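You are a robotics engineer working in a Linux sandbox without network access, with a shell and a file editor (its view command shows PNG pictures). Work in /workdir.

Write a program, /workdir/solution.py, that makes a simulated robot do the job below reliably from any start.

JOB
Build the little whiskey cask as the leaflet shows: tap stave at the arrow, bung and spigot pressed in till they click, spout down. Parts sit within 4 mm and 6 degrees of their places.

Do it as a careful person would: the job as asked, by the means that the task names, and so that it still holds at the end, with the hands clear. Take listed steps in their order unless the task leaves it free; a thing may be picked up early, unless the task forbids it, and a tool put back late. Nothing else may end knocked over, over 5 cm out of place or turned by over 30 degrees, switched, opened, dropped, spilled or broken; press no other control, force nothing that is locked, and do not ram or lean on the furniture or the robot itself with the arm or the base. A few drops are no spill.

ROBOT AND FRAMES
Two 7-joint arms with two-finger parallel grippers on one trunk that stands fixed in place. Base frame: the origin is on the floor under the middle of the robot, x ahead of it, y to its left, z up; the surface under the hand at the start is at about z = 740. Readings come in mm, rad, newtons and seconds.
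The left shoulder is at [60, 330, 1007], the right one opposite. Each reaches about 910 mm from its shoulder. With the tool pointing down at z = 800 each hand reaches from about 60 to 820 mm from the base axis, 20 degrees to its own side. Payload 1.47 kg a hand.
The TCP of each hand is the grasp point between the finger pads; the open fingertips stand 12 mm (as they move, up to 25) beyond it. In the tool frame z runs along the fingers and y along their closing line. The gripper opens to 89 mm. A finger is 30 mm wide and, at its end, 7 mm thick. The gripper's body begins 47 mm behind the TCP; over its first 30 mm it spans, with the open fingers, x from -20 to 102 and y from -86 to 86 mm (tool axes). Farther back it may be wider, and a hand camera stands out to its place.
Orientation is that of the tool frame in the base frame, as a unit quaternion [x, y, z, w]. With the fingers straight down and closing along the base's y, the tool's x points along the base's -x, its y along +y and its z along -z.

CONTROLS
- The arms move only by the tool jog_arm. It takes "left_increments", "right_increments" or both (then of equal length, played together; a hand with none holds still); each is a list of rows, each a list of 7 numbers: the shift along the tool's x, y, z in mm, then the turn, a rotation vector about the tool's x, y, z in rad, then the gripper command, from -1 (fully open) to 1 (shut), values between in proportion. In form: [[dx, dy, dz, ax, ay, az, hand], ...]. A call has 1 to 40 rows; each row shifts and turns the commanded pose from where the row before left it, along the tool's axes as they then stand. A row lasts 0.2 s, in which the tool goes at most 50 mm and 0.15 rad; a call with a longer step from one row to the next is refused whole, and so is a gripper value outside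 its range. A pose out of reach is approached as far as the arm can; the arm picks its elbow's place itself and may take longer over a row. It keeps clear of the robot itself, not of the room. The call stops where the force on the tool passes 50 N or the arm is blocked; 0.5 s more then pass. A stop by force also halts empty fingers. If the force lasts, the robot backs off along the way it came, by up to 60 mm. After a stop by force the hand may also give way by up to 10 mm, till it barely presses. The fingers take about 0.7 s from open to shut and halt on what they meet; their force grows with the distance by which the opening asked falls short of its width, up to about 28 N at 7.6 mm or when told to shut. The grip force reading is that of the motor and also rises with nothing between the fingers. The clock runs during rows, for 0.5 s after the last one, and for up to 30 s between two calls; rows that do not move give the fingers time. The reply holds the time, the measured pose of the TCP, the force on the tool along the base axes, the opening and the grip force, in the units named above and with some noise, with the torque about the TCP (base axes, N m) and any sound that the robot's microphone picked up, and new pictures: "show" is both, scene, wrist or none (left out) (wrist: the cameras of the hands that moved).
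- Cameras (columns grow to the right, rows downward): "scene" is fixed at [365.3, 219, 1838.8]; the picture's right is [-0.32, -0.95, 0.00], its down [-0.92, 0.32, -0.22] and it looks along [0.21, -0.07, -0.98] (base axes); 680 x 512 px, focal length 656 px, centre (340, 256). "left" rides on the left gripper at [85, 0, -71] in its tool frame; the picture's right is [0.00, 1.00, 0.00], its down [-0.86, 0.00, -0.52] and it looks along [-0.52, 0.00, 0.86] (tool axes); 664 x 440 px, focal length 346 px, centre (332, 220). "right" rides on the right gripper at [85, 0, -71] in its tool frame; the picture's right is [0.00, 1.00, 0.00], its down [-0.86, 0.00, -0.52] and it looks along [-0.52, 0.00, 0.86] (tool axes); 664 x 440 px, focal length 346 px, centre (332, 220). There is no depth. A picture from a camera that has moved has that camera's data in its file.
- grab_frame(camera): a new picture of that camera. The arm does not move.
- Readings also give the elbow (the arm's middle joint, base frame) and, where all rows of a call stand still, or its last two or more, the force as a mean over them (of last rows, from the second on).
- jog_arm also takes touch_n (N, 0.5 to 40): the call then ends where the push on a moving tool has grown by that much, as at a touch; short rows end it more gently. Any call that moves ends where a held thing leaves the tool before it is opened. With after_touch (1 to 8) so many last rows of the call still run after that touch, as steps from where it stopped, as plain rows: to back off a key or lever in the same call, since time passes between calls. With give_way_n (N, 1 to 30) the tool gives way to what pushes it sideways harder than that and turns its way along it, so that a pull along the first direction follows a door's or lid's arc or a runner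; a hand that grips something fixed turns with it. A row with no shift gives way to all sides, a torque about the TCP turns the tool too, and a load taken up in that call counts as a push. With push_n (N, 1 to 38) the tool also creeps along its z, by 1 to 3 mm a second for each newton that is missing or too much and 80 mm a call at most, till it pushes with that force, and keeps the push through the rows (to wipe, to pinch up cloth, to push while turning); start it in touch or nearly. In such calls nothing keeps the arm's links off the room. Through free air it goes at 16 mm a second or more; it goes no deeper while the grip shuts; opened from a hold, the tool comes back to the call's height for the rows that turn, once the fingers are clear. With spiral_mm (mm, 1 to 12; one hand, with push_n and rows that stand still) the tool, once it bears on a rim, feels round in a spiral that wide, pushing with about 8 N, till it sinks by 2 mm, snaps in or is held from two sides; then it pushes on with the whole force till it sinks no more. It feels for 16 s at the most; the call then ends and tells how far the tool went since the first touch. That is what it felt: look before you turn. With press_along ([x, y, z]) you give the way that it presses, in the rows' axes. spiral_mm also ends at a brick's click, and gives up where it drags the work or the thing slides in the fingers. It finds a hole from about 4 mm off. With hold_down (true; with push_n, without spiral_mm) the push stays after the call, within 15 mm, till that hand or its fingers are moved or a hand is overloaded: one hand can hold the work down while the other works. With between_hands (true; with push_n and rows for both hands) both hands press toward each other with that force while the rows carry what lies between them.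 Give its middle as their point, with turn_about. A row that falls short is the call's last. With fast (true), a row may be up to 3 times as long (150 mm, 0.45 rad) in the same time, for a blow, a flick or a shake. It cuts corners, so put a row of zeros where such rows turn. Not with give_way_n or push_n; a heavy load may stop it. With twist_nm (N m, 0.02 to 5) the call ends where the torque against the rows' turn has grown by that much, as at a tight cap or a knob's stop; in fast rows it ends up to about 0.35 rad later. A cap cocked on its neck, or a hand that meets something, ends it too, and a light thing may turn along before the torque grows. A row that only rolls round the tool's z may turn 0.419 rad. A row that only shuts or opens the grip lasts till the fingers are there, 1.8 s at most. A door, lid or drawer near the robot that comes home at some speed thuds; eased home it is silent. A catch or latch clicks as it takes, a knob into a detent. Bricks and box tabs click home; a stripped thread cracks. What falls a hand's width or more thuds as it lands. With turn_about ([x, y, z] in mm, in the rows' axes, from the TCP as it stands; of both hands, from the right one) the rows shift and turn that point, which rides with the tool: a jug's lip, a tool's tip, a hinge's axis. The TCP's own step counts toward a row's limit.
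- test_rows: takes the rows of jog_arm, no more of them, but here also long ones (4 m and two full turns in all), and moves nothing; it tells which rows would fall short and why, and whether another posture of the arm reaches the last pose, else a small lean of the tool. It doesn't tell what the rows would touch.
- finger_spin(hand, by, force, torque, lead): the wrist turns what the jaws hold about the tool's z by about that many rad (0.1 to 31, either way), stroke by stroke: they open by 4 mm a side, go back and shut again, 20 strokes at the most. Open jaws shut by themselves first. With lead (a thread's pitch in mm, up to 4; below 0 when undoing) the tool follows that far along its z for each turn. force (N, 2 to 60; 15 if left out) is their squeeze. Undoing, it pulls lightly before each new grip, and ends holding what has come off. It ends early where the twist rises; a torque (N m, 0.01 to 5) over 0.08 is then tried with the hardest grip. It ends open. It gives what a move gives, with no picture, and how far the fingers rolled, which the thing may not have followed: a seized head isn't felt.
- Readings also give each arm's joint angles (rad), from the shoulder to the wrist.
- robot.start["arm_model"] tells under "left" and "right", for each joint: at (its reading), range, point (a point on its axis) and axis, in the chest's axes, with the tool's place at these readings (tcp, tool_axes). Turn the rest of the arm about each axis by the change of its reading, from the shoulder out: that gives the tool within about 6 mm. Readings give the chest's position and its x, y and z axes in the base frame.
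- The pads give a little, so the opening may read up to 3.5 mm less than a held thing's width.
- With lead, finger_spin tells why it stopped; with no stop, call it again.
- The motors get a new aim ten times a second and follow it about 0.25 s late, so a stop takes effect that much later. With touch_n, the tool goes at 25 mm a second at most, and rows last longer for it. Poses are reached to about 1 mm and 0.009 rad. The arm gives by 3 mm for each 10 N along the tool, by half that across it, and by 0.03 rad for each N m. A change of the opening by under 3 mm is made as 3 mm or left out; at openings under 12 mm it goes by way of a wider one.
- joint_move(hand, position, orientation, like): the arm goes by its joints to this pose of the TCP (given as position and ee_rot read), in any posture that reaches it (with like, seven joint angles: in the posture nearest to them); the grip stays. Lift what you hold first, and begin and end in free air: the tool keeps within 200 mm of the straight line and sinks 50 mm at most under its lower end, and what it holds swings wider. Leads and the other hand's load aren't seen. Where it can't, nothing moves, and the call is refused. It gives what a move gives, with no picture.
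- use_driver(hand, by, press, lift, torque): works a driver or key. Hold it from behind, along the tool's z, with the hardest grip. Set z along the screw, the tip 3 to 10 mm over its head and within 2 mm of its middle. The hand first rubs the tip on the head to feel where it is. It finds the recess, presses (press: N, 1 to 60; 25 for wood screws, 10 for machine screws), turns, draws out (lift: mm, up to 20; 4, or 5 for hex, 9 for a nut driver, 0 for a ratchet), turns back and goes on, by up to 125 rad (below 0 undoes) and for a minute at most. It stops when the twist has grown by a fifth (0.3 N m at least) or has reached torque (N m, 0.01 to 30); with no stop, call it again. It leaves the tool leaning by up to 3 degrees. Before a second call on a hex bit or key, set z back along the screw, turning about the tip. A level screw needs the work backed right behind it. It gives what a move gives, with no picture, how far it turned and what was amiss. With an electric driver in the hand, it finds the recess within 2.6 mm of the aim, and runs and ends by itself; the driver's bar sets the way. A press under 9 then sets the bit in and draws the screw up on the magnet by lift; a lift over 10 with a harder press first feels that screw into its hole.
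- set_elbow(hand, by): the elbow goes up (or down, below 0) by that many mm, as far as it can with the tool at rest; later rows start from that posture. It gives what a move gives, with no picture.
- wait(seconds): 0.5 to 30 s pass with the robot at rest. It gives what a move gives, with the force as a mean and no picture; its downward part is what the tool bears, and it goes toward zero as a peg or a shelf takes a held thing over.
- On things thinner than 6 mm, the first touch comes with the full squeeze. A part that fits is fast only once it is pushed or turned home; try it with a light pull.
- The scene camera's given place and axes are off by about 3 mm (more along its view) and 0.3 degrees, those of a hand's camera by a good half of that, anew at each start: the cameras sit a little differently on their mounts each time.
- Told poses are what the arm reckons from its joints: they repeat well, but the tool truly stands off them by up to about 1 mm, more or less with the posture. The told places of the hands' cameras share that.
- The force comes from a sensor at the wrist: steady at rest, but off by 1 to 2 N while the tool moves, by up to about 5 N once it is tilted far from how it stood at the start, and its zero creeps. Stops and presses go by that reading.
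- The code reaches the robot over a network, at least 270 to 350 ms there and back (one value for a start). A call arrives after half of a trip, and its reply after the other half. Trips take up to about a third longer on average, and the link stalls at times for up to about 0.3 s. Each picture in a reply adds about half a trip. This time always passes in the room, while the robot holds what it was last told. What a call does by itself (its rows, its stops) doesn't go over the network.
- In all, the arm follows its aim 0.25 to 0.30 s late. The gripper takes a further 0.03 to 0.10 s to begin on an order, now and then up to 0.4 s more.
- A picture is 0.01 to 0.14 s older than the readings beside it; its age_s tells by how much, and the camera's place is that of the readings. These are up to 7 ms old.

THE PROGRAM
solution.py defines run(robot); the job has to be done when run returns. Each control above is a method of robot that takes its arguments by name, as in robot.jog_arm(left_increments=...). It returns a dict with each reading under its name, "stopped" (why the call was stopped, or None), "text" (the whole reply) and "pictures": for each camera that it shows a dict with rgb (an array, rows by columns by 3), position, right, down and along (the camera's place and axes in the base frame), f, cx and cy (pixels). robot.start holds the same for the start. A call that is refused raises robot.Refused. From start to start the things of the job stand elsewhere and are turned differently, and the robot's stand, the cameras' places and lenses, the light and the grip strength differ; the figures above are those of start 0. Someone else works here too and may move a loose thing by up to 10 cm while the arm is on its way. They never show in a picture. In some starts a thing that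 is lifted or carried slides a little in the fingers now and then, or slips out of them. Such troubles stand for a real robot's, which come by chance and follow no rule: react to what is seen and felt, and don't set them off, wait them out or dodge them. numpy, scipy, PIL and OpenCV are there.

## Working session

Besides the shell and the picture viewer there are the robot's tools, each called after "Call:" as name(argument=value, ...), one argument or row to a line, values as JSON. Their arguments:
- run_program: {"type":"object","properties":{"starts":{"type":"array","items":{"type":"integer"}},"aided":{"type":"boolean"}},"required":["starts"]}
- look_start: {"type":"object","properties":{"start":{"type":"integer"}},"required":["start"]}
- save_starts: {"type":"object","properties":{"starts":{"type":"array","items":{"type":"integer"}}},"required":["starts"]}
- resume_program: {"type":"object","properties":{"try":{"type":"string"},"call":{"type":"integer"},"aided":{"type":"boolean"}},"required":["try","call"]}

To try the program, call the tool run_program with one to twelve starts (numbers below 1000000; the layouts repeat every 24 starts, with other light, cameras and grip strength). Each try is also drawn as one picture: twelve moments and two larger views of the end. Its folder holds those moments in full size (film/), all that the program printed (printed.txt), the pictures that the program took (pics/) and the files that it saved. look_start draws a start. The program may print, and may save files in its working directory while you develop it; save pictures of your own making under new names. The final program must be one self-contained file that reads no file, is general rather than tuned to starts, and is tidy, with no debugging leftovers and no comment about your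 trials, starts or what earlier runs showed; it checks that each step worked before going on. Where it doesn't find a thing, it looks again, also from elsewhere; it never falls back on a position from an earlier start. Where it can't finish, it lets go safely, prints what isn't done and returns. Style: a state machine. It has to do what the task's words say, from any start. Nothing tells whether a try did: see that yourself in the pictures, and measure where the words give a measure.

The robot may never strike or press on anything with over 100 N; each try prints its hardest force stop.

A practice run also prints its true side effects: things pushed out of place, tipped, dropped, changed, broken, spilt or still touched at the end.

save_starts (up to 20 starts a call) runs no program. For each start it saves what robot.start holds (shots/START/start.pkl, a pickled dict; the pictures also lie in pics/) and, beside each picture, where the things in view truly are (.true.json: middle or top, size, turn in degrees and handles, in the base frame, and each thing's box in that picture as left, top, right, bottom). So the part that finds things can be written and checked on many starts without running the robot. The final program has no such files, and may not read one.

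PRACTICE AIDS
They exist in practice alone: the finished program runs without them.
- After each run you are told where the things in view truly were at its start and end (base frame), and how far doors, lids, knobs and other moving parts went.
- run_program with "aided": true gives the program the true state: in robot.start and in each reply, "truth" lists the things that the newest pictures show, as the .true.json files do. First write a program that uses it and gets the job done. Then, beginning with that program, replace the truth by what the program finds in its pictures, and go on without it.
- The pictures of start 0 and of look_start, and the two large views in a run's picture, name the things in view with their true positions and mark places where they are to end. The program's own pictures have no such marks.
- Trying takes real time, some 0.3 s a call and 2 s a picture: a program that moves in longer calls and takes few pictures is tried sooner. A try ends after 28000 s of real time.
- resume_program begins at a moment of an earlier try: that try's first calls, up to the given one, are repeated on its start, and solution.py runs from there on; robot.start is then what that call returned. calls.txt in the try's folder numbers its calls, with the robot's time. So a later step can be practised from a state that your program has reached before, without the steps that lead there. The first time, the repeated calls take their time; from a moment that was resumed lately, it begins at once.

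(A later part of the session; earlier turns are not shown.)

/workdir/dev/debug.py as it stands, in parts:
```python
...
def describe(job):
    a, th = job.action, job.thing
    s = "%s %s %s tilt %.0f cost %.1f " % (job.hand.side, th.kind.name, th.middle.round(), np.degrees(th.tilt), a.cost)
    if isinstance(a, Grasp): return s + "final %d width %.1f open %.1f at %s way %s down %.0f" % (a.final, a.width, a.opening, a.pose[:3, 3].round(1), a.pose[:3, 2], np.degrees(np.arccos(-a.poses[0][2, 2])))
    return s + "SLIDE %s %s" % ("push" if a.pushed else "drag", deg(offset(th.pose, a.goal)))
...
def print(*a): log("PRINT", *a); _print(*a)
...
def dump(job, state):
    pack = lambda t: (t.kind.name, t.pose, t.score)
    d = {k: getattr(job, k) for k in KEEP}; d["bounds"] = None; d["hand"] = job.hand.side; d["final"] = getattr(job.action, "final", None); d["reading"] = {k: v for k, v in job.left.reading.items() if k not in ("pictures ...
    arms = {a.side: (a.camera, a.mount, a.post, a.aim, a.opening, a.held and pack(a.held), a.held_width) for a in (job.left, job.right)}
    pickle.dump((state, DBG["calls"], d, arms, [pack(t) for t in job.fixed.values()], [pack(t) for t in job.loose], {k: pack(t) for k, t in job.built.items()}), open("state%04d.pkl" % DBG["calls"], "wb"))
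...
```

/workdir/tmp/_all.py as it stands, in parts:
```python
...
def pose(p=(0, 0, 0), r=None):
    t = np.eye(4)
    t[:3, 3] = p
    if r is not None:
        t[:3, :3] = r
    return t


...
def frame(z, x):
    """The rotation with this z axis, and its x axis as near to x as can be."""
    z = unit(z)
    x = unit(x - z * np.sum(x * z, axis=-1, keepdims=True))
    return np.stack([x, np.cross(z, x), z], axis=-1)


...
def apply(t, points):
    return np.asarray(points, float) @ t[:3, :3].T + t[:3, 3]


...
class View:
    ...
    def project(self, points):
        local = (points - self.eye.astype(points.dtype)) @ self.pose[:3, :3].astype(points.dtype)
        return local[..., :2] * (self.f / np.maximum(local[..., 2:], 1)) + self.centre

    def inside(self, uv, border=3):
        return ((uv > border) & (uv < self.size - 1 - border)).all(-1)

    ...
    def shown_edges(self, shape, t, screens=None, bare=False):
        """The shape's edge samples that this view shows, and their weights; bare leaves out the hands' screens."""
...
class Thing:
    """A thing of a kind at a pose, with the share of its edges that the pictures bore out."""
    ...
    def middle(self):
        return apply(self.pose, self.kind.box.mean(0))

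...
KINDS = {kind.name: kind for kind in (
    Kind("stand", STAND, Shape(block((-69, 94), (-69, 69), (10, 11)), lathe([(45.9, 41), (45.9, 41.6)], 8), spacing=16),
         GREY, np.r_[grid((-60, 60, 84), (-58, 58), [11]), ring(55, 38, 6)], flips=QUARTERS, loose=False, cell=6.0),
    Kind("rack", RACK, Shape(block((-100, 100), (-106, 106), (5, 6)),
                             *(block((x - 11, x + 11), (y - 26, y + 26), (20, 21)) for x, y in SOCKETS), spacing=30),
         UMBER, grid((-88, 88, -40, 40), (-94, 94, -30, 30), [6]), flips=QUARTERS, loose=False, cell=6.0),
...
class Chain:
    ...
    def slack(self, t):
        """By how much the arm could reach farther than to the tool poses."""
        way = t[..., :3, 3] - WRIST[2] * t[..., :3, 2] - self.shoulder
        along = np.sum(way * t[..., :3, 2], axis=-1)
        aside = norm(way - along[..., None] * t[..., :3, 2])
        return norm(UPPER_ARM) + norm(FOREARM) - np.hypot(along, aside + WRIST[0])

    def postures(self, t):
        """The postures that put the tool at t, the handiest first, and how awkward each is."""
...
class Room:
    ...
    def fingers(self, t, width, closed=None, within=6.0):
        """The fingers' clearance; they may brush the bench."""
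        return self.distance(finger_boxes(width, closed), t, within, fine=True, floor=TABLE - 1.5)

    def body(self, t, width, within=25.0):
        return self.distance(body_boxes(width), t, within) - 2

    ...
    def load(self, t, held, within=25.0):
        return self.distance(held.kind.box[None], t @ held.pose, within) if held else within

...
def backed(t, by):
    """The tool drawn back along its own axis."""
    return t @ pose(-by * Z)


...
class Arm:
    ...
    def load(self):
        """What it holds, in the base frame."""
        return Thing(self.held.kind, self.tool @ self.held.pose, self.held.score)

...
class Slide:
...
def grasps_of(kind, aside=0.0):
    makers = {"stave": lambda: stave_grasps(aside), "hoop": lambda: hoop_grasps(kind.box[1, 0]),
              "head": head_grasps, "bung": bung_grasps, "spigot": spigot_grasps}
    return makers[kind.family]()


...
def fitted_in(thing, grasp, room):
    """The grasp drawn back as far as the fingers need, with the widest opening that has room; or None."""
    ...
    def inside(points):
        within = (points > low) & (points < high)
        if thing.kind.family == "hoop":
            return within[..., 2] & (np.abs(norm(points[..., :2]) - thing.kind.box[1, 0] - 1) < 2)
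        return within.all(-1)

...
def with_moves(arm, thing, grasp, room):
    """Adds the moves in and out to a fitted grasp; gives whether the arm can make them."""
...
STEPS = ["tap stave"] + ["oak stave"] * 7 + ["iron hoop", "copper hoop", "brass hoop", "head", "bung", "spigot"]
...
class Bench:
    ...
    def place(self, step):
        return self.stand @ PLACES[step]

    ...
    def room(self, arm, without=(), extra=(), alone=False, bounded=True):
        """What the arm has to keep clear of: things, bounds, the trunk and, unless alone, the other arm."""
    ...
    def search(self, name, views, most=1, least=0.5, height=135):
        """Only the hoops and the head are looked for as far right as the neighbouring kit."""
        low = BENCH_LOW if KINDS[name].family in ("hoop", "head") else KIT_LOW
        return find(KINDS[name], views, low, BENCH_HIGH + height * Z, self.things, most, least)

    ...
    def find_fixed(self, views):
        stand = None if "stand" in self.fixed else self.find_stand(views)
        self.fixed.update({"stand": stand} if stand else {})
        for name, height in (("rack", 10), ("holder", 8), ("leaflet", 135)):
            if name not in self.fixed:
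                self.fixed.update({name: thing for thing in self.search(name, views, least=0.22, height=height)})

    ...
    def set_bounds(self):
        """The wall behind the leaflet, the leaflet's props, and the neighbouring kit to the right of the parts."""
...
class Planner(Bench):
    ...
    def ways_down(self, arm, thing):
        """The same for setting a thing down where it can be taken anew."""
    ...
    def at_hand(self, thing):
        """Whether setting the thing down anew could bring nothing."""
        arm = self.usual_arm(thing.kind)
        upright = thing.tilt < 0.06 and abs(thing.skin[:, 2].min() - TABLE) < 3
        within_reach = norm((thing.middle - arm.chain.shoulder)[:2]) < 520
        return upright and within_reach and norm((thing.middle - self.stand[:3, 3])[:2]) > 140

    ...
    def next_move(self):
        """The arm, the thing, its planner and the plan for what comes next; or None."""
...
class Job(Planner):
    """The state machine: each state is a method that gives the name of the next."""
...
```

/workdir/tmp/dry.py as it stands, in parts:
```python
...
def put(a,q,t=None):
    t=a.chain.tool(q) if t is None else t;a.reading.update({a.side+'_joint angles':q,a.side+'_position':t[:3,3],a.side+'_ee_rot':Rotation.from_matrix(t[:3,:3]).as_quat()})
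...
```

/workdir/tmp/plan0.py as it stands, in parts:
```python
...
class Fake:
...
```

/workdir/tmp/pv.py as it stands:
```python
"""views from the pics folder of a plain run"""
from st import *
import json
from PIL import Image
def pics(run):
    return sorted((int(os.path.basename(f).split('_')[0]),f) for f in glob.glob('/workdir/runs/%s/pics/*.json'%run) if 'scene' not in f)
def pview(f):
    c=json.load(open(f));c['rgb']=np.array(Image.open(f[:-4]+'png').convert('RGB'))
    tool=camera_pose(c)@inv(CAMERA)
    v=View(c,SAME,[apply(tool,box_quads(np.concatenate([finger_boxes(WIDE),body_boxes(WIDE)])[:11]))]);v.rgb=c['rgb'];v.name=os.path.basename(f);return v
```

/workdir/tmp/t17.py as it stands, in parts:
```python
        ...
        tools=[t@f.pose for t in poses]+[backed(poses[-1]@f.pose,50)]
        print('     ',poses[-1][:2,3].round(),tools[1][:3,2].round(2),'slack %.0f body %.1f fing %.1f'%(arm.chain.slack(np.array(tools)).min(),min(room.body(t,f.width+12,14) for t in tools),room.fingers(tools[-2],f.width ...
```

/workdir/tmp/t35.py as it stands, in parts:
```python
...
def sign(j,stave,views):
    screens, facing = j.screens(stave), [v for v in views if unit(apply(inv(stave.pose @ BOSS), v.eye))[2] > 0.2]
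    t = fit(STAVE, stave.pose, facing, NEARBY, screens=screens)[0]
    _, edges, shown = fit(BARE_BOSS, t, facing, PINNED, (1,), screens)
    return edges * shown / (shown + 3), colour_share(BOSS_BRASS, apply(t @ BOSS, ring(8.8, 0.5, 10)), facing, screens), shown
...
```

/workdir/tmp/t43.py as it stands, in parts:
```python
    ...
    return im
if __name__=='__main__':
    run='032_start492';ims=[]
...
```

```bash
cd /workdir/tmp && cat dry.py | head -70; cat ../src/60_grasp.py
```

```text
"""kinematic dry run of the state machine with perfect perception"""
from lib import *
import _all, os, traceback
class Fake:
    Refused=ValueError
    def __init__(s):
        s.start=pickle.load(open('/workdir/shots/0/start.pkl','rb')); s.n=0
    def out(s,a,stopped=None): s.n+=1; return dict(text='',stopped=stopped)
    def jog_arm(s,**k):
        a=s.job.left if 'left_increments' in k else s.job.right;t=a.aim;q=a.q
        for r in k[a.side+'_increments']:
            assert norm(np.array(r[:3]))<=50 and norm(np.array(r[3:6]))<=0.15
            b=t@pose(r[:3],Rotation.from_rotvec(r[3:6]).as_matrix())
            for u in line(t,b,15):
                q2=a.chain.follow(q,u)
                if q2 is None: put(a,q);return s.out(a,'unreachable')
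                q=q2
            t=b;w=(1-r[6])*WIDE/2
        put(a,q,t);a.reading[a.side+'_width']=w if w>1 else (a.held_width if a.held else getattr(s.job.action,'width',0) if s.state=='take' else 0)
        if s.state in('push_home',os.environ.get('SH','set_spigot')) and len(k[a.side+'_increments'])==1 and abs(norm(np.array(k[a.side+'_increments'][0][:3]))-2)<1e-3: return dict(heard='snap',stopped=None)
        if s.state=='slide' and s.job.action.pushed: return s.out(a)
        if 'touch_n' in k and w<1 and not a.held: a.reading[a.side+'_position']=t[:3,3]-9*unit(t[:3,:3]@np.array(r[:3]));return s.out(a,'touch')
        if 'touch_n' in k and s.state=='slide': a.reading[a.side+'_position']=t[:3,3]+7*Z;return s.out(a,'touch')
        if 'push_n' in k and s.state=='set_bung': return dict(heard='snap',stopped=None)
        return s.out(a)
    def joint_move(s,hand,position,orientation,like):
        a=getattr(s.job,hand);put(a,np.array(like));return s.out(a)
def put(a,q,t=None):
    t=a.chain.tool(q) if t is None else t;a.reading.update({a.side+'_joint angles':q,a.side+'_position':t[:3,3],a.side+'_ee_rot':Rotation.from_matrix(t[:3,:3]).as_quat()})
class V: 
    def __init__(s,a): s.eye=(a.tool@CAMERA)[:3,3]
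Arm.snap=lambda s:V(s)
def refit(s,th,*a,**k):
    if s.left.robot.state=='slide' or s.left.robot.state=='set_down':
        drop=-s.room(s.left,[th],alone=True,bounded=False).buried(th.skin).max();th.pose=shifted(th.pose,-max(drop,0)*Z)
    if s.left.robot.state in('set_bung','push_home','set_spigot'):
        k=[k for k,t in s.built.items() if t is th]
        if k: th.pose=s.place(k[0])
    return True
if not os.environ.get('SEE'):
    Bench.refit=refit;Bench.recheck=lambda *a,**k:True;Bench.check_load=lambda *a:None;Job.sighted=lambda *a,**k:SAME
    _all.refined=lambda kind,t,*a,**k:Thing(kind,t,1.0);_all.calibrate=lambda *a,**k:(None,SAME)
SPIGOT_SEAT=pose((6.7,24.8,34.6))
def make(lay):
    r=Fake();j=Job(r);r.job=j;r.state=None
    f=sorted(glob.glob('/workdir/tmp/dump/%d.pkl'%lay))
    if f:
        state,_,d,arms,fixed,loose,built=pickle.load(open(f[0],'rb'));un=lambda p:Thing(KINDS[p[0]],p[1],p[2])
        j.fixed={p[0]:un(p) for p in fixed};j.loose=[un(p) for p in loose];j.strays=d['strays']
    else:
        mount,K=pickle.load(open('k%d.pkl'%lay,'rb'))
        for n,t in K:
            if n in('stand','rack','holder'): j.fixed[n]=Thing(KINDS[n],t)
            elif n=='bung':
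                if abs(t[2,2])<.95: t=pose(t[:3,3],frame(t[:3,2],np.cross(Z,t[:3,2])))
                j.loose.append(Thing(KINDS[n],t))
        s=tr(lay,'brass spigot')[0];sp=pose(np.r_[s['centre'][:2],774.6],about(2,rad(s['yaw']+90)))@pose((4.8,0,0))
        j.loose.append(Thing(KINDS['spigot'],sp));j.fixed['holder']=Thing(KINDS['holder'],sp@inv(SPIGOT_SEAT))
        j.fixed['leaflet']=Thing(KINDS['leaflet'],pickle.load(open('lf%d.pkl'%lay,'rb')))
        for n,tn in(('head','cask head'),('iron hoop',)*2,('copper hoop',)*2,('brass hoop',)*2): j.loose.append(Thing(KINDS[n],pose(np.r_[tr(lay,tn)[0]['centre'][:2],740])))
        T=tr(lay,'oak stave')+tr(lay,'tap stave');F=pickle.load(open('s%d.pkl'%lay,'rb'))
        for x in T:
            f=min(F,key=lambda f:norm(f[:3,3]-x['centre']))
            if norm(f[:3,3]-x['centre'])<5: j.loose.append(Thing(KINDS[x['name']],f))
    j.set_bounds();j.calibrated=True
    for a in(j.left,j.right):
        put(a,a.chain.postures(pose((420,430*np.sign(a.chain.shoulder[1]),1030),frame(.3*X-Z,X)))[0][0]);a.aim=a.tool
    return j
def skip(j,upto):
    for k in range(upto):
# ---------------------------------------------------------------- ways to take hold of a thing

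TIP_GAP = 1.2
FAIR = 20.0  # grasps that cost more are a last resort
RUN_UP = 6.0  # between the fingertips and a thing that they are to push
FRONTMOST, LEFTMOST = 340, 530  # things are put no nearer to the bench's edges
SPAN = 62.0  # between two fingertips that press on a thing to slide it


class Grasp:
    """A way to hold a thing: the tool's pose in the thing's frame, the width it closes to, and what speaks against it.

    From a final grasp the thing can go into its place; from any other it has to be set down and taken anew.
    """

    def __init__(self, t, width, cost, final):
        self.pose, self.width, self.cost, self.final = t, width, cost, final
        self.opening = self.posture = self.above = self.poses = None


class Slide:
    """A way to slide a lying thing to a goal pose: pushed from behind, or pressed under two fingertips."""

    def __init__(self, shift, goal, cost, posture, above, poses, opening, pushed):
        self.shift, self.goal, self.cost, self.posture, self.above = shift, goal, cost, posture, above
        self.poses, self.opening, self.pushed = poses, opening, pushed


def pinch(point, across, way, width, cost=0.0, final=False):
    """The two grasps that close along across and reach along way with their fingertips to the point."""
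    for sign in (1, -1):
        t = pose(point, frame(way, np.cross(sign * np.asarray(across, float), way)))
        yield Grasp(backed(t, fingertip(width)), width, cost, final)


def leaning(corner, ahead, lean, width, cost, final):
    """Grasps from above that lean in a level direction, given by the fingertips' lower corner."""
    edge = np.cos(lean) * ahead + np.sin(lean) * Z
    return pinch(corner + 15.6 * edge * (1 if lean >= 0 else -1), np.cross(Z, ahead),
                 np.sin(lean) * ahead - np.cos(lean) * Z,
                 width, cost, final)


def spun(grasps, count):
    return [Grasp(turn(2, 2 * np.pi * k / count) @ g.pose, g.width, g.cost, g.final)
            for g in grasps for k in range(count)]


def stave_grasps(aside):
    """By the faces of its top, so far aside of its middle, to set it in; by its edges or faces to move it."""
    grasps = [g for depth in (27, 21) for g in pinch((aside, -2.7, 62.5 - depth), Y, -Z, 11.6, (27 - depth) / 8, True)]
    for lean in rad([10, 30, 45, 60, 75, 90, 110, 130, 150]):
        for face, height in itertools.product((1, -1), (-44, -30, -18, -10, -3, 4, 11, 18, 25, 32, 40)):
            way = face * np.sin(lean) * Y - np.cos(lean) * Z
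            cost = 1.5 + abs(height) / 80 + 0.8 * np.sin(lean) ** 4
            for grasp in pinch((0, 2, height) + way * (12 / max(np.sin(lean), 0.5)), X, way,
                               44.0 - abs(height) / 14, cost):
                rolls = (0, -0.12, 0.12, -0.24, 0.24) if np.sin(lean) > 0.8 else (0,)
                grasps += [Grasp(turn(2, roll) @ grasp.pose, grasp.width, cost + 10 * abs(roll), False)
                           for roll in rolls]
    # Shallow ones, to lay down a stave that stands upside down.
    for face, height, depth in itertools.product((1, -1), (-44, -30), (0, -3, -6, -9, -12)):
        way = face * np.sin(2.25) * Y - np.cos(2.25) * Z
        grasps += pinch((0, 2, height) + way * depth, X, way, 44.0 - abs(height) / 14, 3 - depth / 6)
    for lean, height in itertools.product(rad([-130, -80, -50, -25, 0, 25, 50, 80, 130]), (46, 16, -3, -40)):
        way = np.sin(lean) * X - np.cos(lean) * Z
        grasps += pinch((0, -2, height) + way * 10, Y, way, 15.0 - abs(height) / 14, 1.8)
    return grasps


def hoop_grasps(radius):
    """By the wall."""
    return spun([g for lean in rad([0, -8, 8, -15, 15]) for g in
                 leaning(np.array([radius - 2.2, 15.6 * np.cos(lean) * (-1 if lean >= 0 else 1), 2.6 - 5 * abs(lean)]),
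                         Y, lean, 4.4, 8 * abs(lean), True)], 16)


def head_grasps():
    """By the knob; or, to turn it over, by the plug on its underside."""
    grasps = [g for lean in rad([0, 12, 24, 36, 48]) for g in
              leaning(np.array([0, -max(2.3, 15.6 - 26 * lean), 15.6]), Y, lean, 31.8, 1.5 * lean, True)]
    for lean in rad([38, 50, 62]):
        grasps += [Grasp(turn(0, np.pi) @ g.pose, g.width, g.cost, False)
                   for g in leaning(-6.7 * Z, Y, lean, 81.5, 2, False)]
    return spun(grasps, 12)


def bung_grasps():
    """By the cap, the fingers clear of the shank, to set it in; else across its middle or by its ends."""
    grasps = []
    for lean in rad([0, 15, 30, 45, 60, 75]):
        grasps += leaning(np.array([0, -max(4, 15.6 - 22 * lean), 1.5 - 6 * lean]), Y, lean, 23.4, 1.2 * lean, True)
    for lean in rad([45, 70, 90, 110, 135, 160, 180]):
        way = np.sin(lean) * Y - np.cos(lean) * Z
        grasps += pinch(6.5 * Z + 9 * way, X, way, 23.4, 1.5)
    for aside in (-10, 10):
        grasps += pinch((0, 9, 6.5 + aside), X, Y, 23.4, 2)
    for aside in (0, -8, 8, -13, 13):
        grasps += pinch((aside, 8, 0.5), Z, Y, 29, 1.8 + abs(aside) / 10)
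    return spun(grasps, 24)


def spigot_grasps():
    """By its body, clear of the shank, to set it in; else by its sides, its ends or, lying, its handle's ends."""
    grasps = []
    for lean, back in itertools.product(rad([0, 8, 16, 24, 32]), (0, 6, 12)):
        corner = np.array([-3 - back - 31.2 * np.cos(lean), 0, -6.4])
        grasps += leaning(corner, X, lean, 15.6, back / 10 + lean, True)
    for lean in rad(np.arange(0, 360, 22.5)):
        ways = np.sin(lean) * X - np.cos(lean) * Z, np.sin(lean) * Y - np.cos(lean) * Z
        grasps += pinch(-13.5 * X + 6 * ways[0], Y, ways[0], 15.6, 1.5)
        grasps += pinch(-4.8 * X + 6 * ways[1], X, ways[1], 44.4, 2.5)
    for lean, ahead, height in itertools.product(rad([24, 32, 40]), (Y, -Y), (9.5, 11.5)):
        corner = (-15.4 * X + (6.2 - 31.2 * np.cos(lean)) * ahead
                  + (height + 14 * np.tan(lean) - 31.2 * np.sin(lean)) * Z)
        grasps += leaning(corner, ahead, lean, 21.8, 2 - lean, False)
    return grasps


@functools.cache
def grasps_of(kind, aside=0.0):
    makers = {"stave": lambda: stave_grasps(aside), "hoop": lambda: hoop_grasps(kind.box[1, 0]),
              "head": head_grasps, "bung": bung_grasps, "spigot": spigot_grasps}
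    return makers[kind.family]()


def squared(kind, t):
    """A tool's pose in a round thing's frame, spun so that it closes along the thing's x."""
    return turn(2, -bearing(t[:3, 1])) @ t if kind.round else t


def bite(kind, grasp):
    """The grasp centred on what lies between its pads, with the poorness of that hold added to its cost; or None."""
    points, tip = apply(inv(grasp.pose), kind.skin), fingertip(grasp.width)
    points = points[(np.abs(points[:, 0]) < 16.5) & (np.abs(points[:, 1]) < grasp.width / 2 + 7)
                    & (points[:, 2] < tip + 0.7) & (points[:, 2] > tip - 39)]
    sure = points[(np.abs(points[:, 0]) < 14.5) & (points[:, 2] < tip - 2.2)]
    if len(sure) < 10:
        return None
    low, high = sure[:, 1].min(), sure[:, 1].max()
    give = 1.5 if kind.family == "hoop" else 0.45
    patches = [sure[np.abs(sure[:, 1] - side) < give][:, ::2] for side in (low, high)]
    spread = min(norm(np.ptp(patch, axis=0)) for patch in patches)
    depth = min(tip - patch[:, 1].min() for patch in patches)
    gaps = np.maximum(patches[0].min(0) - patches[1].max(0), patches[1].min(0) - patches[0].max(0))
    askew = norm(np.maximum(0, gaps))
    snag = np.ptp(points[:, 1]) - (high - low)  # by how much wider it is just at the pads' edges
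    if (snag > 3 or askew > 2 + (grasp.width > 30) * grasp.width * abs(grasp.pose[1, 1]) * (kind.family == "stave")
            or not -7 < high - low - grasp.width < 3):
        return None
    cost = grasp.cost + 6 / (spread + 2) + 0.2 * max(0, 7 - depth) + max(0, snag - give)
    on_slopes = high - low < grasp.width - {"stave": 4 if grasp.width > 30 else 7, "bung": 1.5}.get(kind.family, 7)
    cost += FAIR * on_slopes
    return Grasp(grasp.pose @ pose(Y * (low + high) / 2), high - low, cost, grasp.final)


def fitted_in(thing, grasp, room):
    """The grasp drawn back as far as the fingers need, with the widest opening that has room; or None."""
    best, steepness = None, max(0.4, -(thing.pose @ grasp.pose)[2, 2])
    for play in (16, 9, 5):
        g, opening = grasp.pose, min(WIDE, grasp.width + play)
        for _ in range(5):
            gap = room.fingers(thing.pose @ g, opening, grasp.width - 2)
            if gap > TIP_GAP - 0.1:
                break
            g = backed(g, max((TIP_GAP - gap) / steepness, 1.5 * (gap < 0.5)))
        held = bite(thing.kind,
                    Grasp(g, grasp.width, grasp.cost + 0.15 * grasp.final * apart(g, grasp.pose)[0], grasp.final))
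        if held is None:
            continue
        tool, held.opening = thing.pose @ held.pose, min(WIDE, held.width + play)
        beside = min(room.fingers(backed(tool, by), held.opening) for by in (3, 20, 45))
        if room.fingers(tool, held.opening, held.width - 2) > 0.6 and beside > 0.8:
            held.cost += 4 / min(beside, 3.5) + 4 / play - 0.43
            if best is None or held.cost < best.cost:
                best = held
            if beside > 3:
                break
    return best


def way_out(thing, room, tool, width):
    """The first shift by which the thing comes free of its neighbours: upward, or else out from under them; or None."""
    near = apply(inv(thing.pose), room.patch(thing.middle, thing.kind.size / 2 + 50, fine=True).T)
    low, high = thing.kind.box + (2.0 if thing.kind.size < 100 else 4.0) * np.array([[1], [-1]])
    if thing.kind.family == "stave":
        high[1] = 0.5

    def inside(points):
        within = (points > low) & (points < high)
        if thing.kind.family == "hoop":
            return within[..., 2] & (np.abs(norm(points[..., :2]) - thing.kind.box[1, 0] - 1) < 2)
        return within.all(-1)

    def passes(shifts):
        return inside(near - (shifts @ thing.pose[:3, :3])[:, None]).any(0).sum() < 3

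    near = near[~inside(near) & (norm(near) < thing.kind.size / 2 + 55)]
    steps, ways = np.arange(3, 40, 3)[:, None], [Z, -tool[:3, 2], thing.pose[:3, 2] * np.sign(thing.pose[2, 2])]
    for way in ways[::-1] if thing.tilt < 0.3 else ways:
        if way[2] > 0.4 and passes(steps * way):
            return 25 * way
    for length, angle in itertools.product((24, 48), np.arange(8) * np.pi / 4):
        shift = length * heading(bearing(-thing.pose[:3, 0]) + angle) + Z
        if (passes(np.r_[steps / 39 * shift, shift + 2 * steps * Z])
                and all(room.fingers(t, width) > 0.5 for t in line(tool, shifted(tool, shift), 8))):
            return shift
    return None


def with_moves(arm, thing, grasp, room):
    """Adds the moves in and out to a fitted grasp; gives whether the arm can make them."""
    tool, kind = thing.pose @ grasp.pose, thing.kind
    gap = min(room.body(backed(tool, by), grasp.opening) for by in (0, 35, 70))
    own = min(box_distance(body_boxes(grasp.width), grasp.pose, kind.dots.T, 7) - 3,
              *(box_distance(finger_boxes(grasp.opening), backed(grasp.pose, by), kind.skin.T, 4) for by in (0, 8, 16)))
    shift = way_out(thing, room, tool, grasp.width) if gap > 1.5 and own > 0.3 else None
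    if shift is None:
        return False
    grasp.above, free = backed(tool, 75), shifted(tool, shift)
    inward = unit((arm.chain.shoulder - tool[:3, 3]) * (1, 1, 0))
    for rise, back in ((50, 0), (50, 15), (90, 0), (90, 30), (130, 0), (130, 40), (50, 0)):
        grasp.poses = [tool, free, shifted(free, rise * Z + back * inward)]
        if room.load(grasp.poses[2], Thing(kind, inv(grasp.pose))) > 20 and arm.chain.slack(grasp.poses[2]) > 8:
            break
    gap = min(gap, *(room.body(t, grasp.width) for t in line(tool, grasp.poses[2], 35)))
    grasp.posture, cost = arm.posture(room, grasp.above, grasp.poses) if gap > 1.5 else (None, np.inf)
    grasp.cost += cost + 4 / np.clip(gap, 1.5, 12) + 4 / max(own, 0.3) - 1.33
    return grasp.posture is not None


def best_grasp(arm, thing, grasps, room, finish, ceiling=np.inf):
    """The cheapest grasp that the arm can take, counting what finish says it costs to go on from it; or None."""
    tools = thing.pose @ np.array([grasp.pose for grasp in grasps])
    possible = (tools[:, 2, 2] < -0.25) & (arm.chain.slack(tools @ pose(-3 * Z)) > 0)
    queue = [(grasps[k].cost + 1.2 + arm.shuns(tools[k]), k, 0, grasps[k]) for k in np.flatnonzero(possible)]
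    heapq.heapify(queue)
    while queue and queue[0][0] < ceiling:
        _, k, stage, grasp = heapq.heappop(queue)
        if stage == 0:
            grasp = fitted_in(thing, grasp, room) if room.body(backed(tools[k], 12), grasp.width + 5, 5) > 0 else None
            if grasp is None:
                continue
            grasp.cost += arm.shuns(tools[k])
        elif stage == 1:
            if not with_moves(arm, thing, grasp, room):
                continue
        elif stage == 2:
            grasp.cost += finish(grasp)
        else:
            return grasp
        heapq.heappush(queue, (grasp.cost, k, stage + 1, grasp))
    return None


def touches(points, thing, within):
    return thing.kind.tree.query(apply(inv(thing.pose), points), distance_upper_bound=within)[0] < within


def propped_by(thing, others):
    """Whether the thing would stay as it is with only the bench and these others to rest on."""
    skin = thing.skin[::2]
    touching = skin[:, 2] < TABLE + 2.5
    for other in others:
        if norm(other.middle - thing.middle) < (other.kind.size + thing.kind.size) / 2:
            touching |= touches(skin, other, 2.8)
    toward = (skin[touching] - thing.middle)[:, :2] @ ring(1, 0, 12)[:, :2].T
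    return touching.any() and toward.max(0).min() > -1.5


# ---------------------------------------------------------------- sliding a thing to where it can be taken

def slid(thing, angle, shift, share=1.0):
    """The motion that turns a thing about its upright middle and shifts it."""
    return pose(thing.middle + share * shift) @ turn(2, share * angle) @ pose(-thing.middle)


def press_points(thing, shift):
    """Pairs of points on top of a lying thing for two fingertips, with a cost for each pair."""
    if thing.kind.family == "stave":
        across = unit(np.cross(thing.pose[:3, 2], Z))
        pairs = [(apply(thing.pose, np.outer((middle - SPAN / 2, middle + SPAN / 2), Z))
                  - 7 * across * (across @ unit(shift)),
                  abs(middle) / 25) for middle in (0, -22, 22)]
    else:
        radius = thing.kind.box[1, 0] - (1.2 if thing.kind.family == "hoop" else 10)
        pairs = [(thing.middle + radius * heading(angle + np.arcsin(SPAN / 2 / radius) * np.array([-1, 1])), 0)
                 for angle in np.arange(8) * np.pi / 4]
    skin = thing.skin
    for points, cost in pairs:
        points[:, 2] = [skin[norm((skin - point)[:, :2]) < 3, 2].max(initial=0) for point in points]
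        if abs(points[0, 2] - points[1, 2]) < 0.4 * SPAN and points[:, 2].min() > TABLE:
            yield points, cost


def drag_moves(arm, thing, angle, shift, room):
    """The handiest Slide that turns and shifts the thing so under two fingertips, or None."""
    count = int(max(norm(shift) / 3, abs(angle) / 0.055)) + 1
    motions = np.array([slid(thing, angle, shift, k / count) for k in range(count + 1)])
    options, best = [], None
    for (a, b), cost in press_points(thing, shift):
        along = unit(b - a)
        aside = unit(np.cross(along, Z))
        for lean, sign in itertools.product(rad([-52, -36, -20, 20, 36, 52]), (1, -1)):
            way = np.sin(lean) * aside + np.cos(lean) * np.cross(along, aside)
            r = frame(way, np.cross(sign * along, way))
            tool = pose((a + b) / 2, r) @ pose((15.5 * np.sign(r[2, 0]), 0, -fingertip(SPAN - 7)))
            options.append((cost + abs(abs(lean) - 0.5) + arm.shuns(tool), motions @ tool))
    for cost, poses in sorted(options, key=lambda option: option[0]):
        if (best is None or cost < best.cost) and arm.chain.slack(poses).min() > 4:
            some = list(poses[np.unique(np.linspace(0, count, 5).astype(int))])
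            above, away = (shifted(backed(t, 45), 35 * Z) for t in (poses[0], poses[-1]))
            if all(room.fingers(t, SPAN - 7) > 2 and room.body(t, SPAN - 7) > 6 for t in [above, *some, away]):
                q, extra = arm.posture(room, above, some + [away])
                if q is not None and (best is None or cost + extra < best.cost):
                    best = Slide(shift, motions[-1] @ thing.pose, cost + extra, q, above,
                                 [*poses, away], SPAN - 7, False)
    return best if best and best.cost < 6 else None


@functools.cache
def finger_ends(opening):
    points = surface_points(box_quads(finger_boxes(opening)), 2.0)
    return points[points[:, 2] > fingertip(opening) - 32]


def push_poses(thing, shift, room):
    """Tool poses with the fingertips RUN_UP behind the end or edge of a thing, with their cost and opening."""
    way, under = unit(shift), thing.middle * (1, 1, 0)
    axes = np.c_[way, np.cross(Z, way), Z]
    skin = (thing.skin - under) @ axes
    back = skin[skin[:, 0] < skin[:, 0].min() + 3]
    leans = rad([0, -18, 18, -34, 34, -48, 48])
    stances = [(lean, turn(1, lean), opening) for lean in leans
               for opening in ((45.0,) if np.ptp(skin[:, 1]) > 80 else (0.0, 14.0))]
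    stances += [(lean, turn(0, lean) @ turn(2, np.pi / 2), 0.0) for lean in leans]
    for (lean, stance, opening), half in itertools.product(stances, QUARTERS[::2]):
        r = (stance @ turn(0, np.pi) @ half)[:3, :3]
        tips = finger_ends(opening) @ r.T
        for floor in (TABLE, TABLE + 6):
            height = floor + 2.2 - tips[:, 2].min()
            level = tips[(tips[:, 2] + height > back[:, 2].min() - 3) & (tips[:, 2] + height < back[:, 2].max() + 1)]
            front = level[level[:, 0] > level[:, 0].max(initial=-np.inf) - 2]
            if len(front) and np.ptp(front[:, 1]) > 9:
                place = (back[:, 0].min() - RUN_UP - front[:, 0].max(),
                         -(front[:, 1].min() + front[:, 1].max()) / 2, height)
                tool = pose(under + axes @ place, axes @ r)
                if all(room.fingers(t, opening) > 1.5
                       for t in [tool, *line(tool, shifted(tool, shift + RUN_UP * way), 15)]):
                    yield abs(lean) + 20 / np.ptp(front[:, 1]), tool, opening
                    break


def push_moves(arm, thing, shift, room):
    """The handiest Slide that pushes a thing so far along or across itself, or None."""
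    best = None
    for cost, start, opening in sorted(push_poses(thing, shift, room), key=lambda option: option[0]):
        cost, end = cost + arm.shuns(start), shifted(start, shift + RUN_UP * unit(shift))
        above, away = (shifted(backed(t, 25), 45 * Z) for t in (start, shifted(end, -RUN_UP * unit(shift))))
        poses = [start, end, away]
        if (best is None or cost < best.cost) and arm.chain.slack(np.array([above, *poses])).min() > 4:
            own = min(box_distance(finger_boxes(opening), inv(thing.pose) @ t, thing.kind.skin.T, 3)
                      for t in line(above, start, 8))
            if own > 1 and all(room.body(t, opening) > 6 for t in [above, *line(start, end, 30), *poses]):
                q, extra = arm.posture(room, above, poses)
                if q is not None and (best is None or cost + extra < best.cost):
                    best = Slide(shift, shifted(thing.pose, shift), cost + extra, q, above, poses, opening, True)
    return best if best and best.cost < 8 else None


def detours(arm, thing, room):
    """For shifts of a lying thing in 10 mm steps: how far it has to go on, round the things, to be well in reach."""
    shifts = grid(*[np.arange(-300, 301, 10)] * 2, [0]).reshape(61, 61, 3)
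    footprint = thinned(thing.dots * (1, 1, 0), 12) + (TABLE + 3) * Z
    blocked = (room.buried(footprint + shifts[:, :, None]) > 0).sum(2) > 2
    lengths = 3 * np.maximum(0, norm((thing.middle + shifts - arm.chain.shoulder)[..., :2]) - 650) + 3e3 * blocked
    for _ in range(90):
        lengths = np.minimum(lengths, cv2.erode(lengths, np.ones((3, 3), np.uint8)) + 10 + 60 * blocked)
    return lengths


def slides_of(arm, thing, grasps, room):
    """The slides that nothing bars: the cost of the grasp promised, gain, effort, and the turn, shift and manner.

    A slide gains by bringing the thing on toward the arm, and by getting it clear of other parts.
    """
    stave, small = thing.kind.family == "stave", thing.kind.size < 100
    dots = apply(thing.pose, thing.kind.dots * (0.85 if stave else 1, 1, 1))  # a stave's edges may brush past things
    fixtures = Room([other for other in room.things if not other.kind.loose], room.points, room.balls)
    parts = cKDTree(np.concatenate([[-Z]] + [other.dots for other in room.things if other.kind.loose]))
    touched = np.vstack([other.middle for other in room.things
                         if other.kind.loose and touches(thing.skin[::2], other, 4).any()]
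                        + [room.points[touches(room.points, thing, 7)]])
    lengths, leeway = detours(arm, thing, fixtures), {r: max(2.5, r.buried(dots).max() + 1) for r in (room, fixtures)}
    tips = np.array([apply(g.pose, grid((-12, 12), (-g.width / 2 - 8, g.width / 2 + 8), [fingertip(g.width) - 7]))
                     for g in grasps])
    held, costs = np.array([g.pose for g in grasps]), np.array([g.cost for g in grasps])

    def plight(points, shift):
        return (lengths[tuple(np.round(shift[:2] / 10).astype(int) + 30)]
                + 6 * np.clip(25 - parts.query(points[::4])[0].min(), 0, 20))

    def strands(angle, shift):
        """Whether it could end near the bench's edges, or take a part that it touches along, out of reach."""
        (x, y), away = thing.middle[:2], norm((touched - arm.chain.shoulder)[:, :2])
        if x + shift[0] < min(x, FRONTMOST) or y + shift[1] > max(y, LEFTMOST):
            return True
        return (len(touched)
                and (angle or (norm((touched + shift - arm.chain.shoulder)[:, :2]) > np.maximum(750, away + 3)).any()))

    # Pressed fingertips draw a thing only over the bare bench, and turn it for certain only where it rocks under both.
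    on_bench = fixtures.buried(thing.middle * (1, 1, 0) + (TABLE + 3) * Z) < 0
    turning = 1 if stave and thing.pose[2, 1] < 0 else 5
    ways = ring(1, 0, 12) @ about(2, bearing(thing.pose[:3, 0 if thing.kind.family == "spigot" else 2])).T
    moves = [(0, length * way, True) for length in (14, 35, 70, 110) for way in ways[::3] if stave or small]
    moves += [(angle, shift, False) for angle in rad([0, -30, 30, -55, 55] if stave else [0]) if on_bench and not small
              for shift in [np.zeros(3)] + [length * way for length in (14, 35, 70, 110) for way in ways]]
    for angle, shift, pushed in moves:
        path = np.array([apply(slid(thing, angle, shift, share), dots) for share in np.linspace(0.1, 1, 10)])
        if ((angle or shift.any()) and not strands(angle, shift)
                and all(((r.buried(path) > most).sum(1) <= 2).all() for r, most in leeway.items())):
            goal = slid(thing, angle, shift) @ thing.pose
            tools = goal @ held
            fine = ((arm.chain.slack(tools) > 12) & (tools[:, 2, 2] < -0.55)
                    & (room.buried(apply(goal, tips)).max(1) < 0))
            promise = costs[fine].min() + 6 / np.sqrt(fine.sum()) if fine.any() else np.inf
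            effort = turning * abs(angle) + norm(shift) / 70 + 2 * (not pushed)
            yield promise, plight(dots, 0 * shift) - plight(path[-1], shift), effort, (angle, shift, pushed)


def best_slide(arm, thing, grasps, room, plan, least):
    """A slide after which plan finds a grasp; failing that, one of some length that gains at least so much; or None."""
    def feasible(ranked):
        for _, (angle, shift, pushed) in sorted(ranked, key=lambda option: option[0])[:70]:
            slide = push_moves(arm, thing, shift, room) if pushed else drag_moves(arm, thing, angle, shift, room)
            yield from [slide] if slide else []

    options = list(slides_of(arm, thing, grasps, room))
    for slide in itertools.islice(feasible((promise + effort, move)
                                           for promise, _, effort, move in options if promise < np.inf), 12):
        if plan(Thing(thing.kind, slide.goal)) is not None:
            return slide
    return next(feasible((effort - gain / 10, move)
                         for _, gain, effort, move in options if gain > least and norm(move[1]) > 30), None)
```

```bash
cd /workdir/tmp && cat > t70.py <<'EOF'
from pv import *
run=sys.argv[1]
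P=pics(run); print(len(P), [p[0] for p in P[-40:]])
V=[pview(f) for n,f in P[-int(sys.argv[2]):]]
r=Fake();j=Job(r);r.job=j;r.state=None
t0=time.time()
j.find_fixed(V)
for t in j.things: print(t.kind.name,'%.2f'%t.score,t.middle.round())
for k in range(13): j.built[k]=Thing(KINDS[STEPS[k]],j.place(k),0.6)
F=j.search('spigot',V,1,0.2,190)
for t in F: print('spigot %.2f'%t.score,t.middle.round(),t.pose.round(2))
pickle.dump(([(t.kind.name,t.pose) for t in j.fixed.values()],[t.pose for t in F]),open('o70_%s.pkl'%run,'wb'))
print(time.time()-t0)
c=np.array(eval(sys.argv[3]),float)
ims=[]
for v in V:
    u=v.project(c)
    if v.inside(u) and len(ims)<8:
        im=cv2.resize((255*(v.rgb[...,::-1]/255.)**.7).astype(np.uint8),None,fx=4,fy=4,interpolation=cv2.INTER_CUBIC)
        for th in F:
            k,w=v.shown_edges(th.kind.shape,th.pose)
            for p in (v.project(apply(th.pose,th.kind.shape.points[k]))+.5)*4-.5: cv2.circle(im,tuple(np.round(p).astype(int).tolist()),1,(0,255,0),-1)
        a=np.clip(u*4-160,0,v.size*4-320).astype(int); ims.append(im[a[1]:a[1]+320,a[0]:a[0]+320])
while len(ims)%4: ims.append(0*ims[0])
cv2.imwrite('o.jpg',np.vstack([np.hstack(ims[k:k+4]) for k in range(0,len(ims),4)]))
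EOF
SEE=1 timeout 400 python3 t70.py 033_start504 17 "(629,325,757)"
```

```text
467 [1360, 1363, 1365, 1367, 1369, 1371, 1373, 1375, 1377, 1380, 1382, 1384, 1387, 1389, 1391, 1393, 1395, 1397, 1399, 1401, 1403, 1405, 1407, 1410, 1412, 1414, 1416, 1418, 1420, 1422, 1424, 1426, 1428, 1430, 1433, 1435, 1437, 1439, 1441, 1443]
rack 0.71 [614. 373. 751.]
holder 0.36 [550. 306. 754.]
leaflet 0.75 [890. 109. 873.]Traceback (most recent call last):
  File "/workdir/tmp/t70.py", line 9, in <module>
    for k in range(13): j.built[k]=Thing(KINDS[STEPS[k]],j.place(k),0.6)
                                                         ~~~~~~~^^^
  File "/workdir/tmp/_all.py", line 1915, in place
    return self.stand @ PLACES[step]
           ^^^^^^^^^^
  File "/workdir/tmp/_all.py", line 1901, in stand
    return self.fixed["stand"].pose
           ~~~~~~~~~~^^^^^^^^^
KeyError: 'stand'
```

```bash
cd /workdir/tmp && sed -i 's/^j.find_fixed(V)/j.find_fixed([pview(f) for n,f in P[2:13]])/' t70.py && SEE=1 timeout 400 python3 t70.py 033_start504 17 "(629,325,757)"
```

```text
467 [1360, 1363, 1365, 1367, 1369, 1371, 1373, 1375, 1377, 1380, 1382, 1384, 1387, 1389, 1391, 1393, 1395, 1397, 1399, 1401, 1403, 1405, 1407, 1410, 1412, 1414, 1416, 1418, 1420, 1422, 1424, 1426, 1428, 1430, 1433, 1435, 1437, 1439, 1441, 1443]
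stand 0.52 [510. 124. 761.]
rack 0.51 [612. 373. 751.]
holder 0.56 [677.  81. 754.]
leaflet 0.67 [890. 109. 873.]
spigot 0.57 [630. 323. 756.] [[  0.37  -0.34   0.87 632.92]
 [ -0.93  -0.08   0.36 319.3 ]
 [ -0.05  -0.94  -0.34 755.86]
 [  0.     0.     0.     1.  ]]
19.990127325057983
```

View /workdir/tmp/o.jpg

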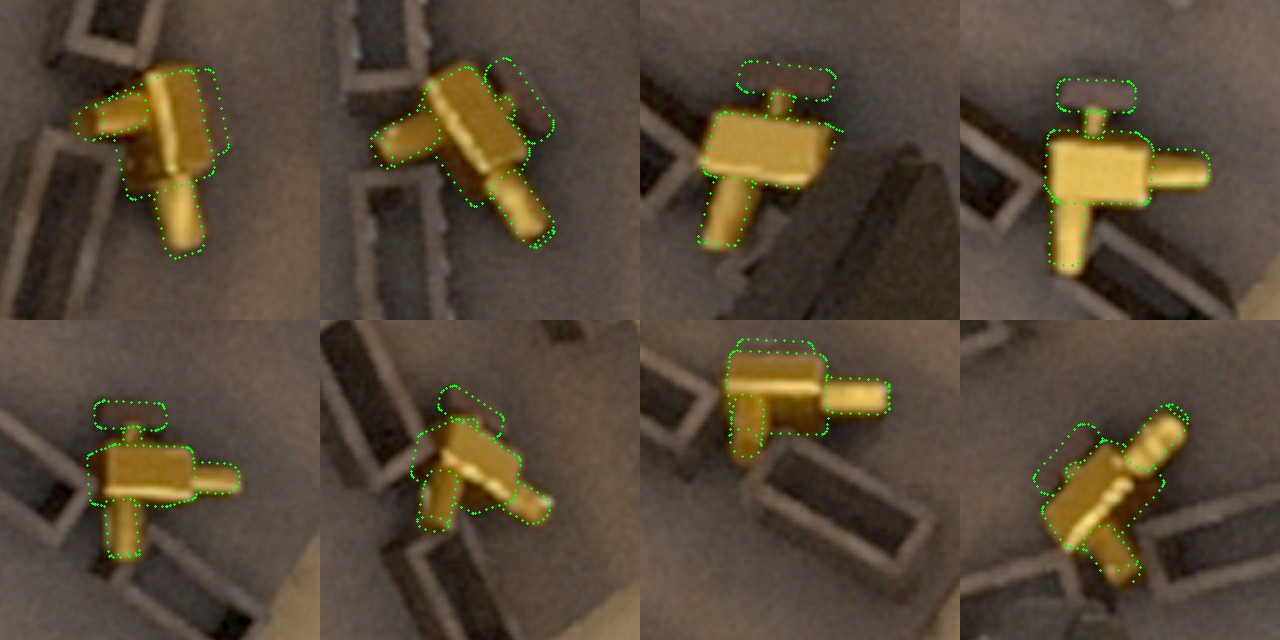

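```bash
cd /workdir/tmp && cat > t71.py <<'EOF'
from st import *
import _all
fx,F=pickle.load(open('o70_033_start504.pkl','rb'))
r=Fake();j=Job(r);r.job=j;r.state=None
j.fixed={n:Thing(KINDS[n],t) for n,t in fx}
for k in range(13): j.built[k]=Thing(KINDS[STEPS[k]],j.place(k),0.6)
sp=Thing(KINDS['spigot'],F[0],.57); j.loose=[sp]; j.side=-290; j.set_bounds(); j.calibrated=True
for a in(j.left,j.right):
    put(a,a.chain.postures(pose((420,430*np.sign(a.chain.shoulder[1]),1030),frame(.3*X-Z,X)))[0][0]);a.aim=a.tool
if __name__=='__main__':
    t0=time.time(); m=j.next_move(); print(m and (m[0].side,m[2].func.__name__,m[3].cost),time.time()-t0)
    arm=j.left; room=j.room(arm,[sp],alone=True)
    print('down',len(j.ways_down(arm,sp)),'at hand',j.at_hand(sp))
    for k,g in enumerate(grasps_of(sp.kind,0.0)):
        t=sp.pose@g.pose
        if t[2,2]<-0.25 and arm.chain.slack(t)>0:
            b=room.body(backed(t,12),g.width+5,5)
            f=fitted_in(sp,g,room) if b>0 else None
            print(k,g.width,g.final,t[:3,2].round(2),'body %.1f'%b,'fing %.1f'%room.fingers(t,g.width+5,g.width-2),f and ('cost %.1f'%f.cost, with_moves(arm,sp,f,room)))
EOF
timeout 400 python3 t71.py; grep -n "SPIGOT\b" -A8 ../src/10_shapes.py | head -30; grep -n "SOCKETS\|^RACK" -A2 ../src/10_shapes.py | head -20
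```

```text
None 7.261092185974121
down 125 at hand False
48 44.4 False [-0.34 -0.08 -0.94] body 3.0 fing -5.2 None
49 44.4 False [-0.34 -0.08 -0.94] body 3.0 fing -5.2 None
52 44.4 False [ 0.02  0.06 -1.  ] body 3.0 fing -5.2 None
53 44.4 False [ 0.02  0.06 -1.  ] body 3.0 fing -5.2 None
54 15.6 False [ 0.87 -0.4  -0.28] body -26.7 fing -7.2 None
55 15.6 False [ 0.87 -0.4  -0.28] body -26.7 fing -7.2 None
56 44.4 False [ 0.38  0.2  -0.91] body 3.0 fing -5.2 None
57 44.4 False [ 0.38  0.2  -0.91] body 3.0 fing -5.2 None
58 15.6 False [ 0.94 -0.02 -0.34] body -21.0 fing -7.1 None
59 15.6 False [ 0.94 -0.02 -0.34] body -21.0 fing -7.1 None
60 44.4 False [ 0.67  0.3  -0.68] body 3.0 fing -5.2 None
61 44.4 False [ 0.67  0.3  -0.68] body -7.5 fing -5.2 None
62 15.6 False [ 0.87  0.36 -0.34] body -19.9 fing -8.1 None
63 15.6 False [ 0.87  0.36 -0.34] body -19.9 fing -8.1 None
64 44.4 False [ 0.87  0.36 -0.34] body -6.3 fing -7.1 None
65 44.4 False [ 0.87  0.36 -0.34] body -60.6 fing -7.1 None
66 15.6 False [ 0.66  0.69 -0.3 ] body -24.9 fing -8.3 None
67 15.6 False [ 0.66  0.69 -0.3 ] body -24.9 fing -8.3 None
108:SPIGOT = Shape(rounded((-27, 0), (-7.8, 7.8), (-7.6, 7.6), 2), rounded((-26.3, -4.5), (-3, 3), (14, 21.5), 2),
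109-               apply(turn(1, np.pi / 2), lathe([(4.4, 0), (4.4, 15.5), (3.2, 17.4)], 12)),
110-               lathe([(2.5, 7.6), (2.5, 14)], 10) - 15.4 * X,
111-               lathe([(4.3, -23), (4.3, -7.6)], 10) - 21.4 * X, spacing=2.5)
112-LEAFLET = Shape([block((-96, -95), (-210, 210), [4])[0], block((54, 55), (-210, 210), [262])[0]], spacing=10)
113-# The ends of the open fingers in the tool's frame: a pad and a plate on each side.
114-FINGERS = Shape(*(block((-half, half), span, (-27, tip - 1)) + block((1 - half, half - 1), span, [tip])
115-                  for half, inner, outer, tip in ((14.5, 44.35, 46.55, 11.15), (15.5, 46.55, 51.7, 11.7))
116-                  for span in ((inner, outer), (-outer, -inner))), spacing=2.5)
98:SOCKETS = [(x, y) for x in (-80, 0, 80) for y in (-72, 0, 72) if (x, y) != (80, -72)]
99:RACK = Shape(block((-100, 100), (-106, 106), (0, 6)), *(socket(x, y) for x, y in SOCKETS), spacing=7)
100-HOLDER = Shape(block((-29.5, 29.5), (-49.5, 49.5), (0, 5)),
101-               lathe([(13.9, 5), (13.9, 22), (8.5, 22), (8.5, 5)], 20) - 28 * Y,
```

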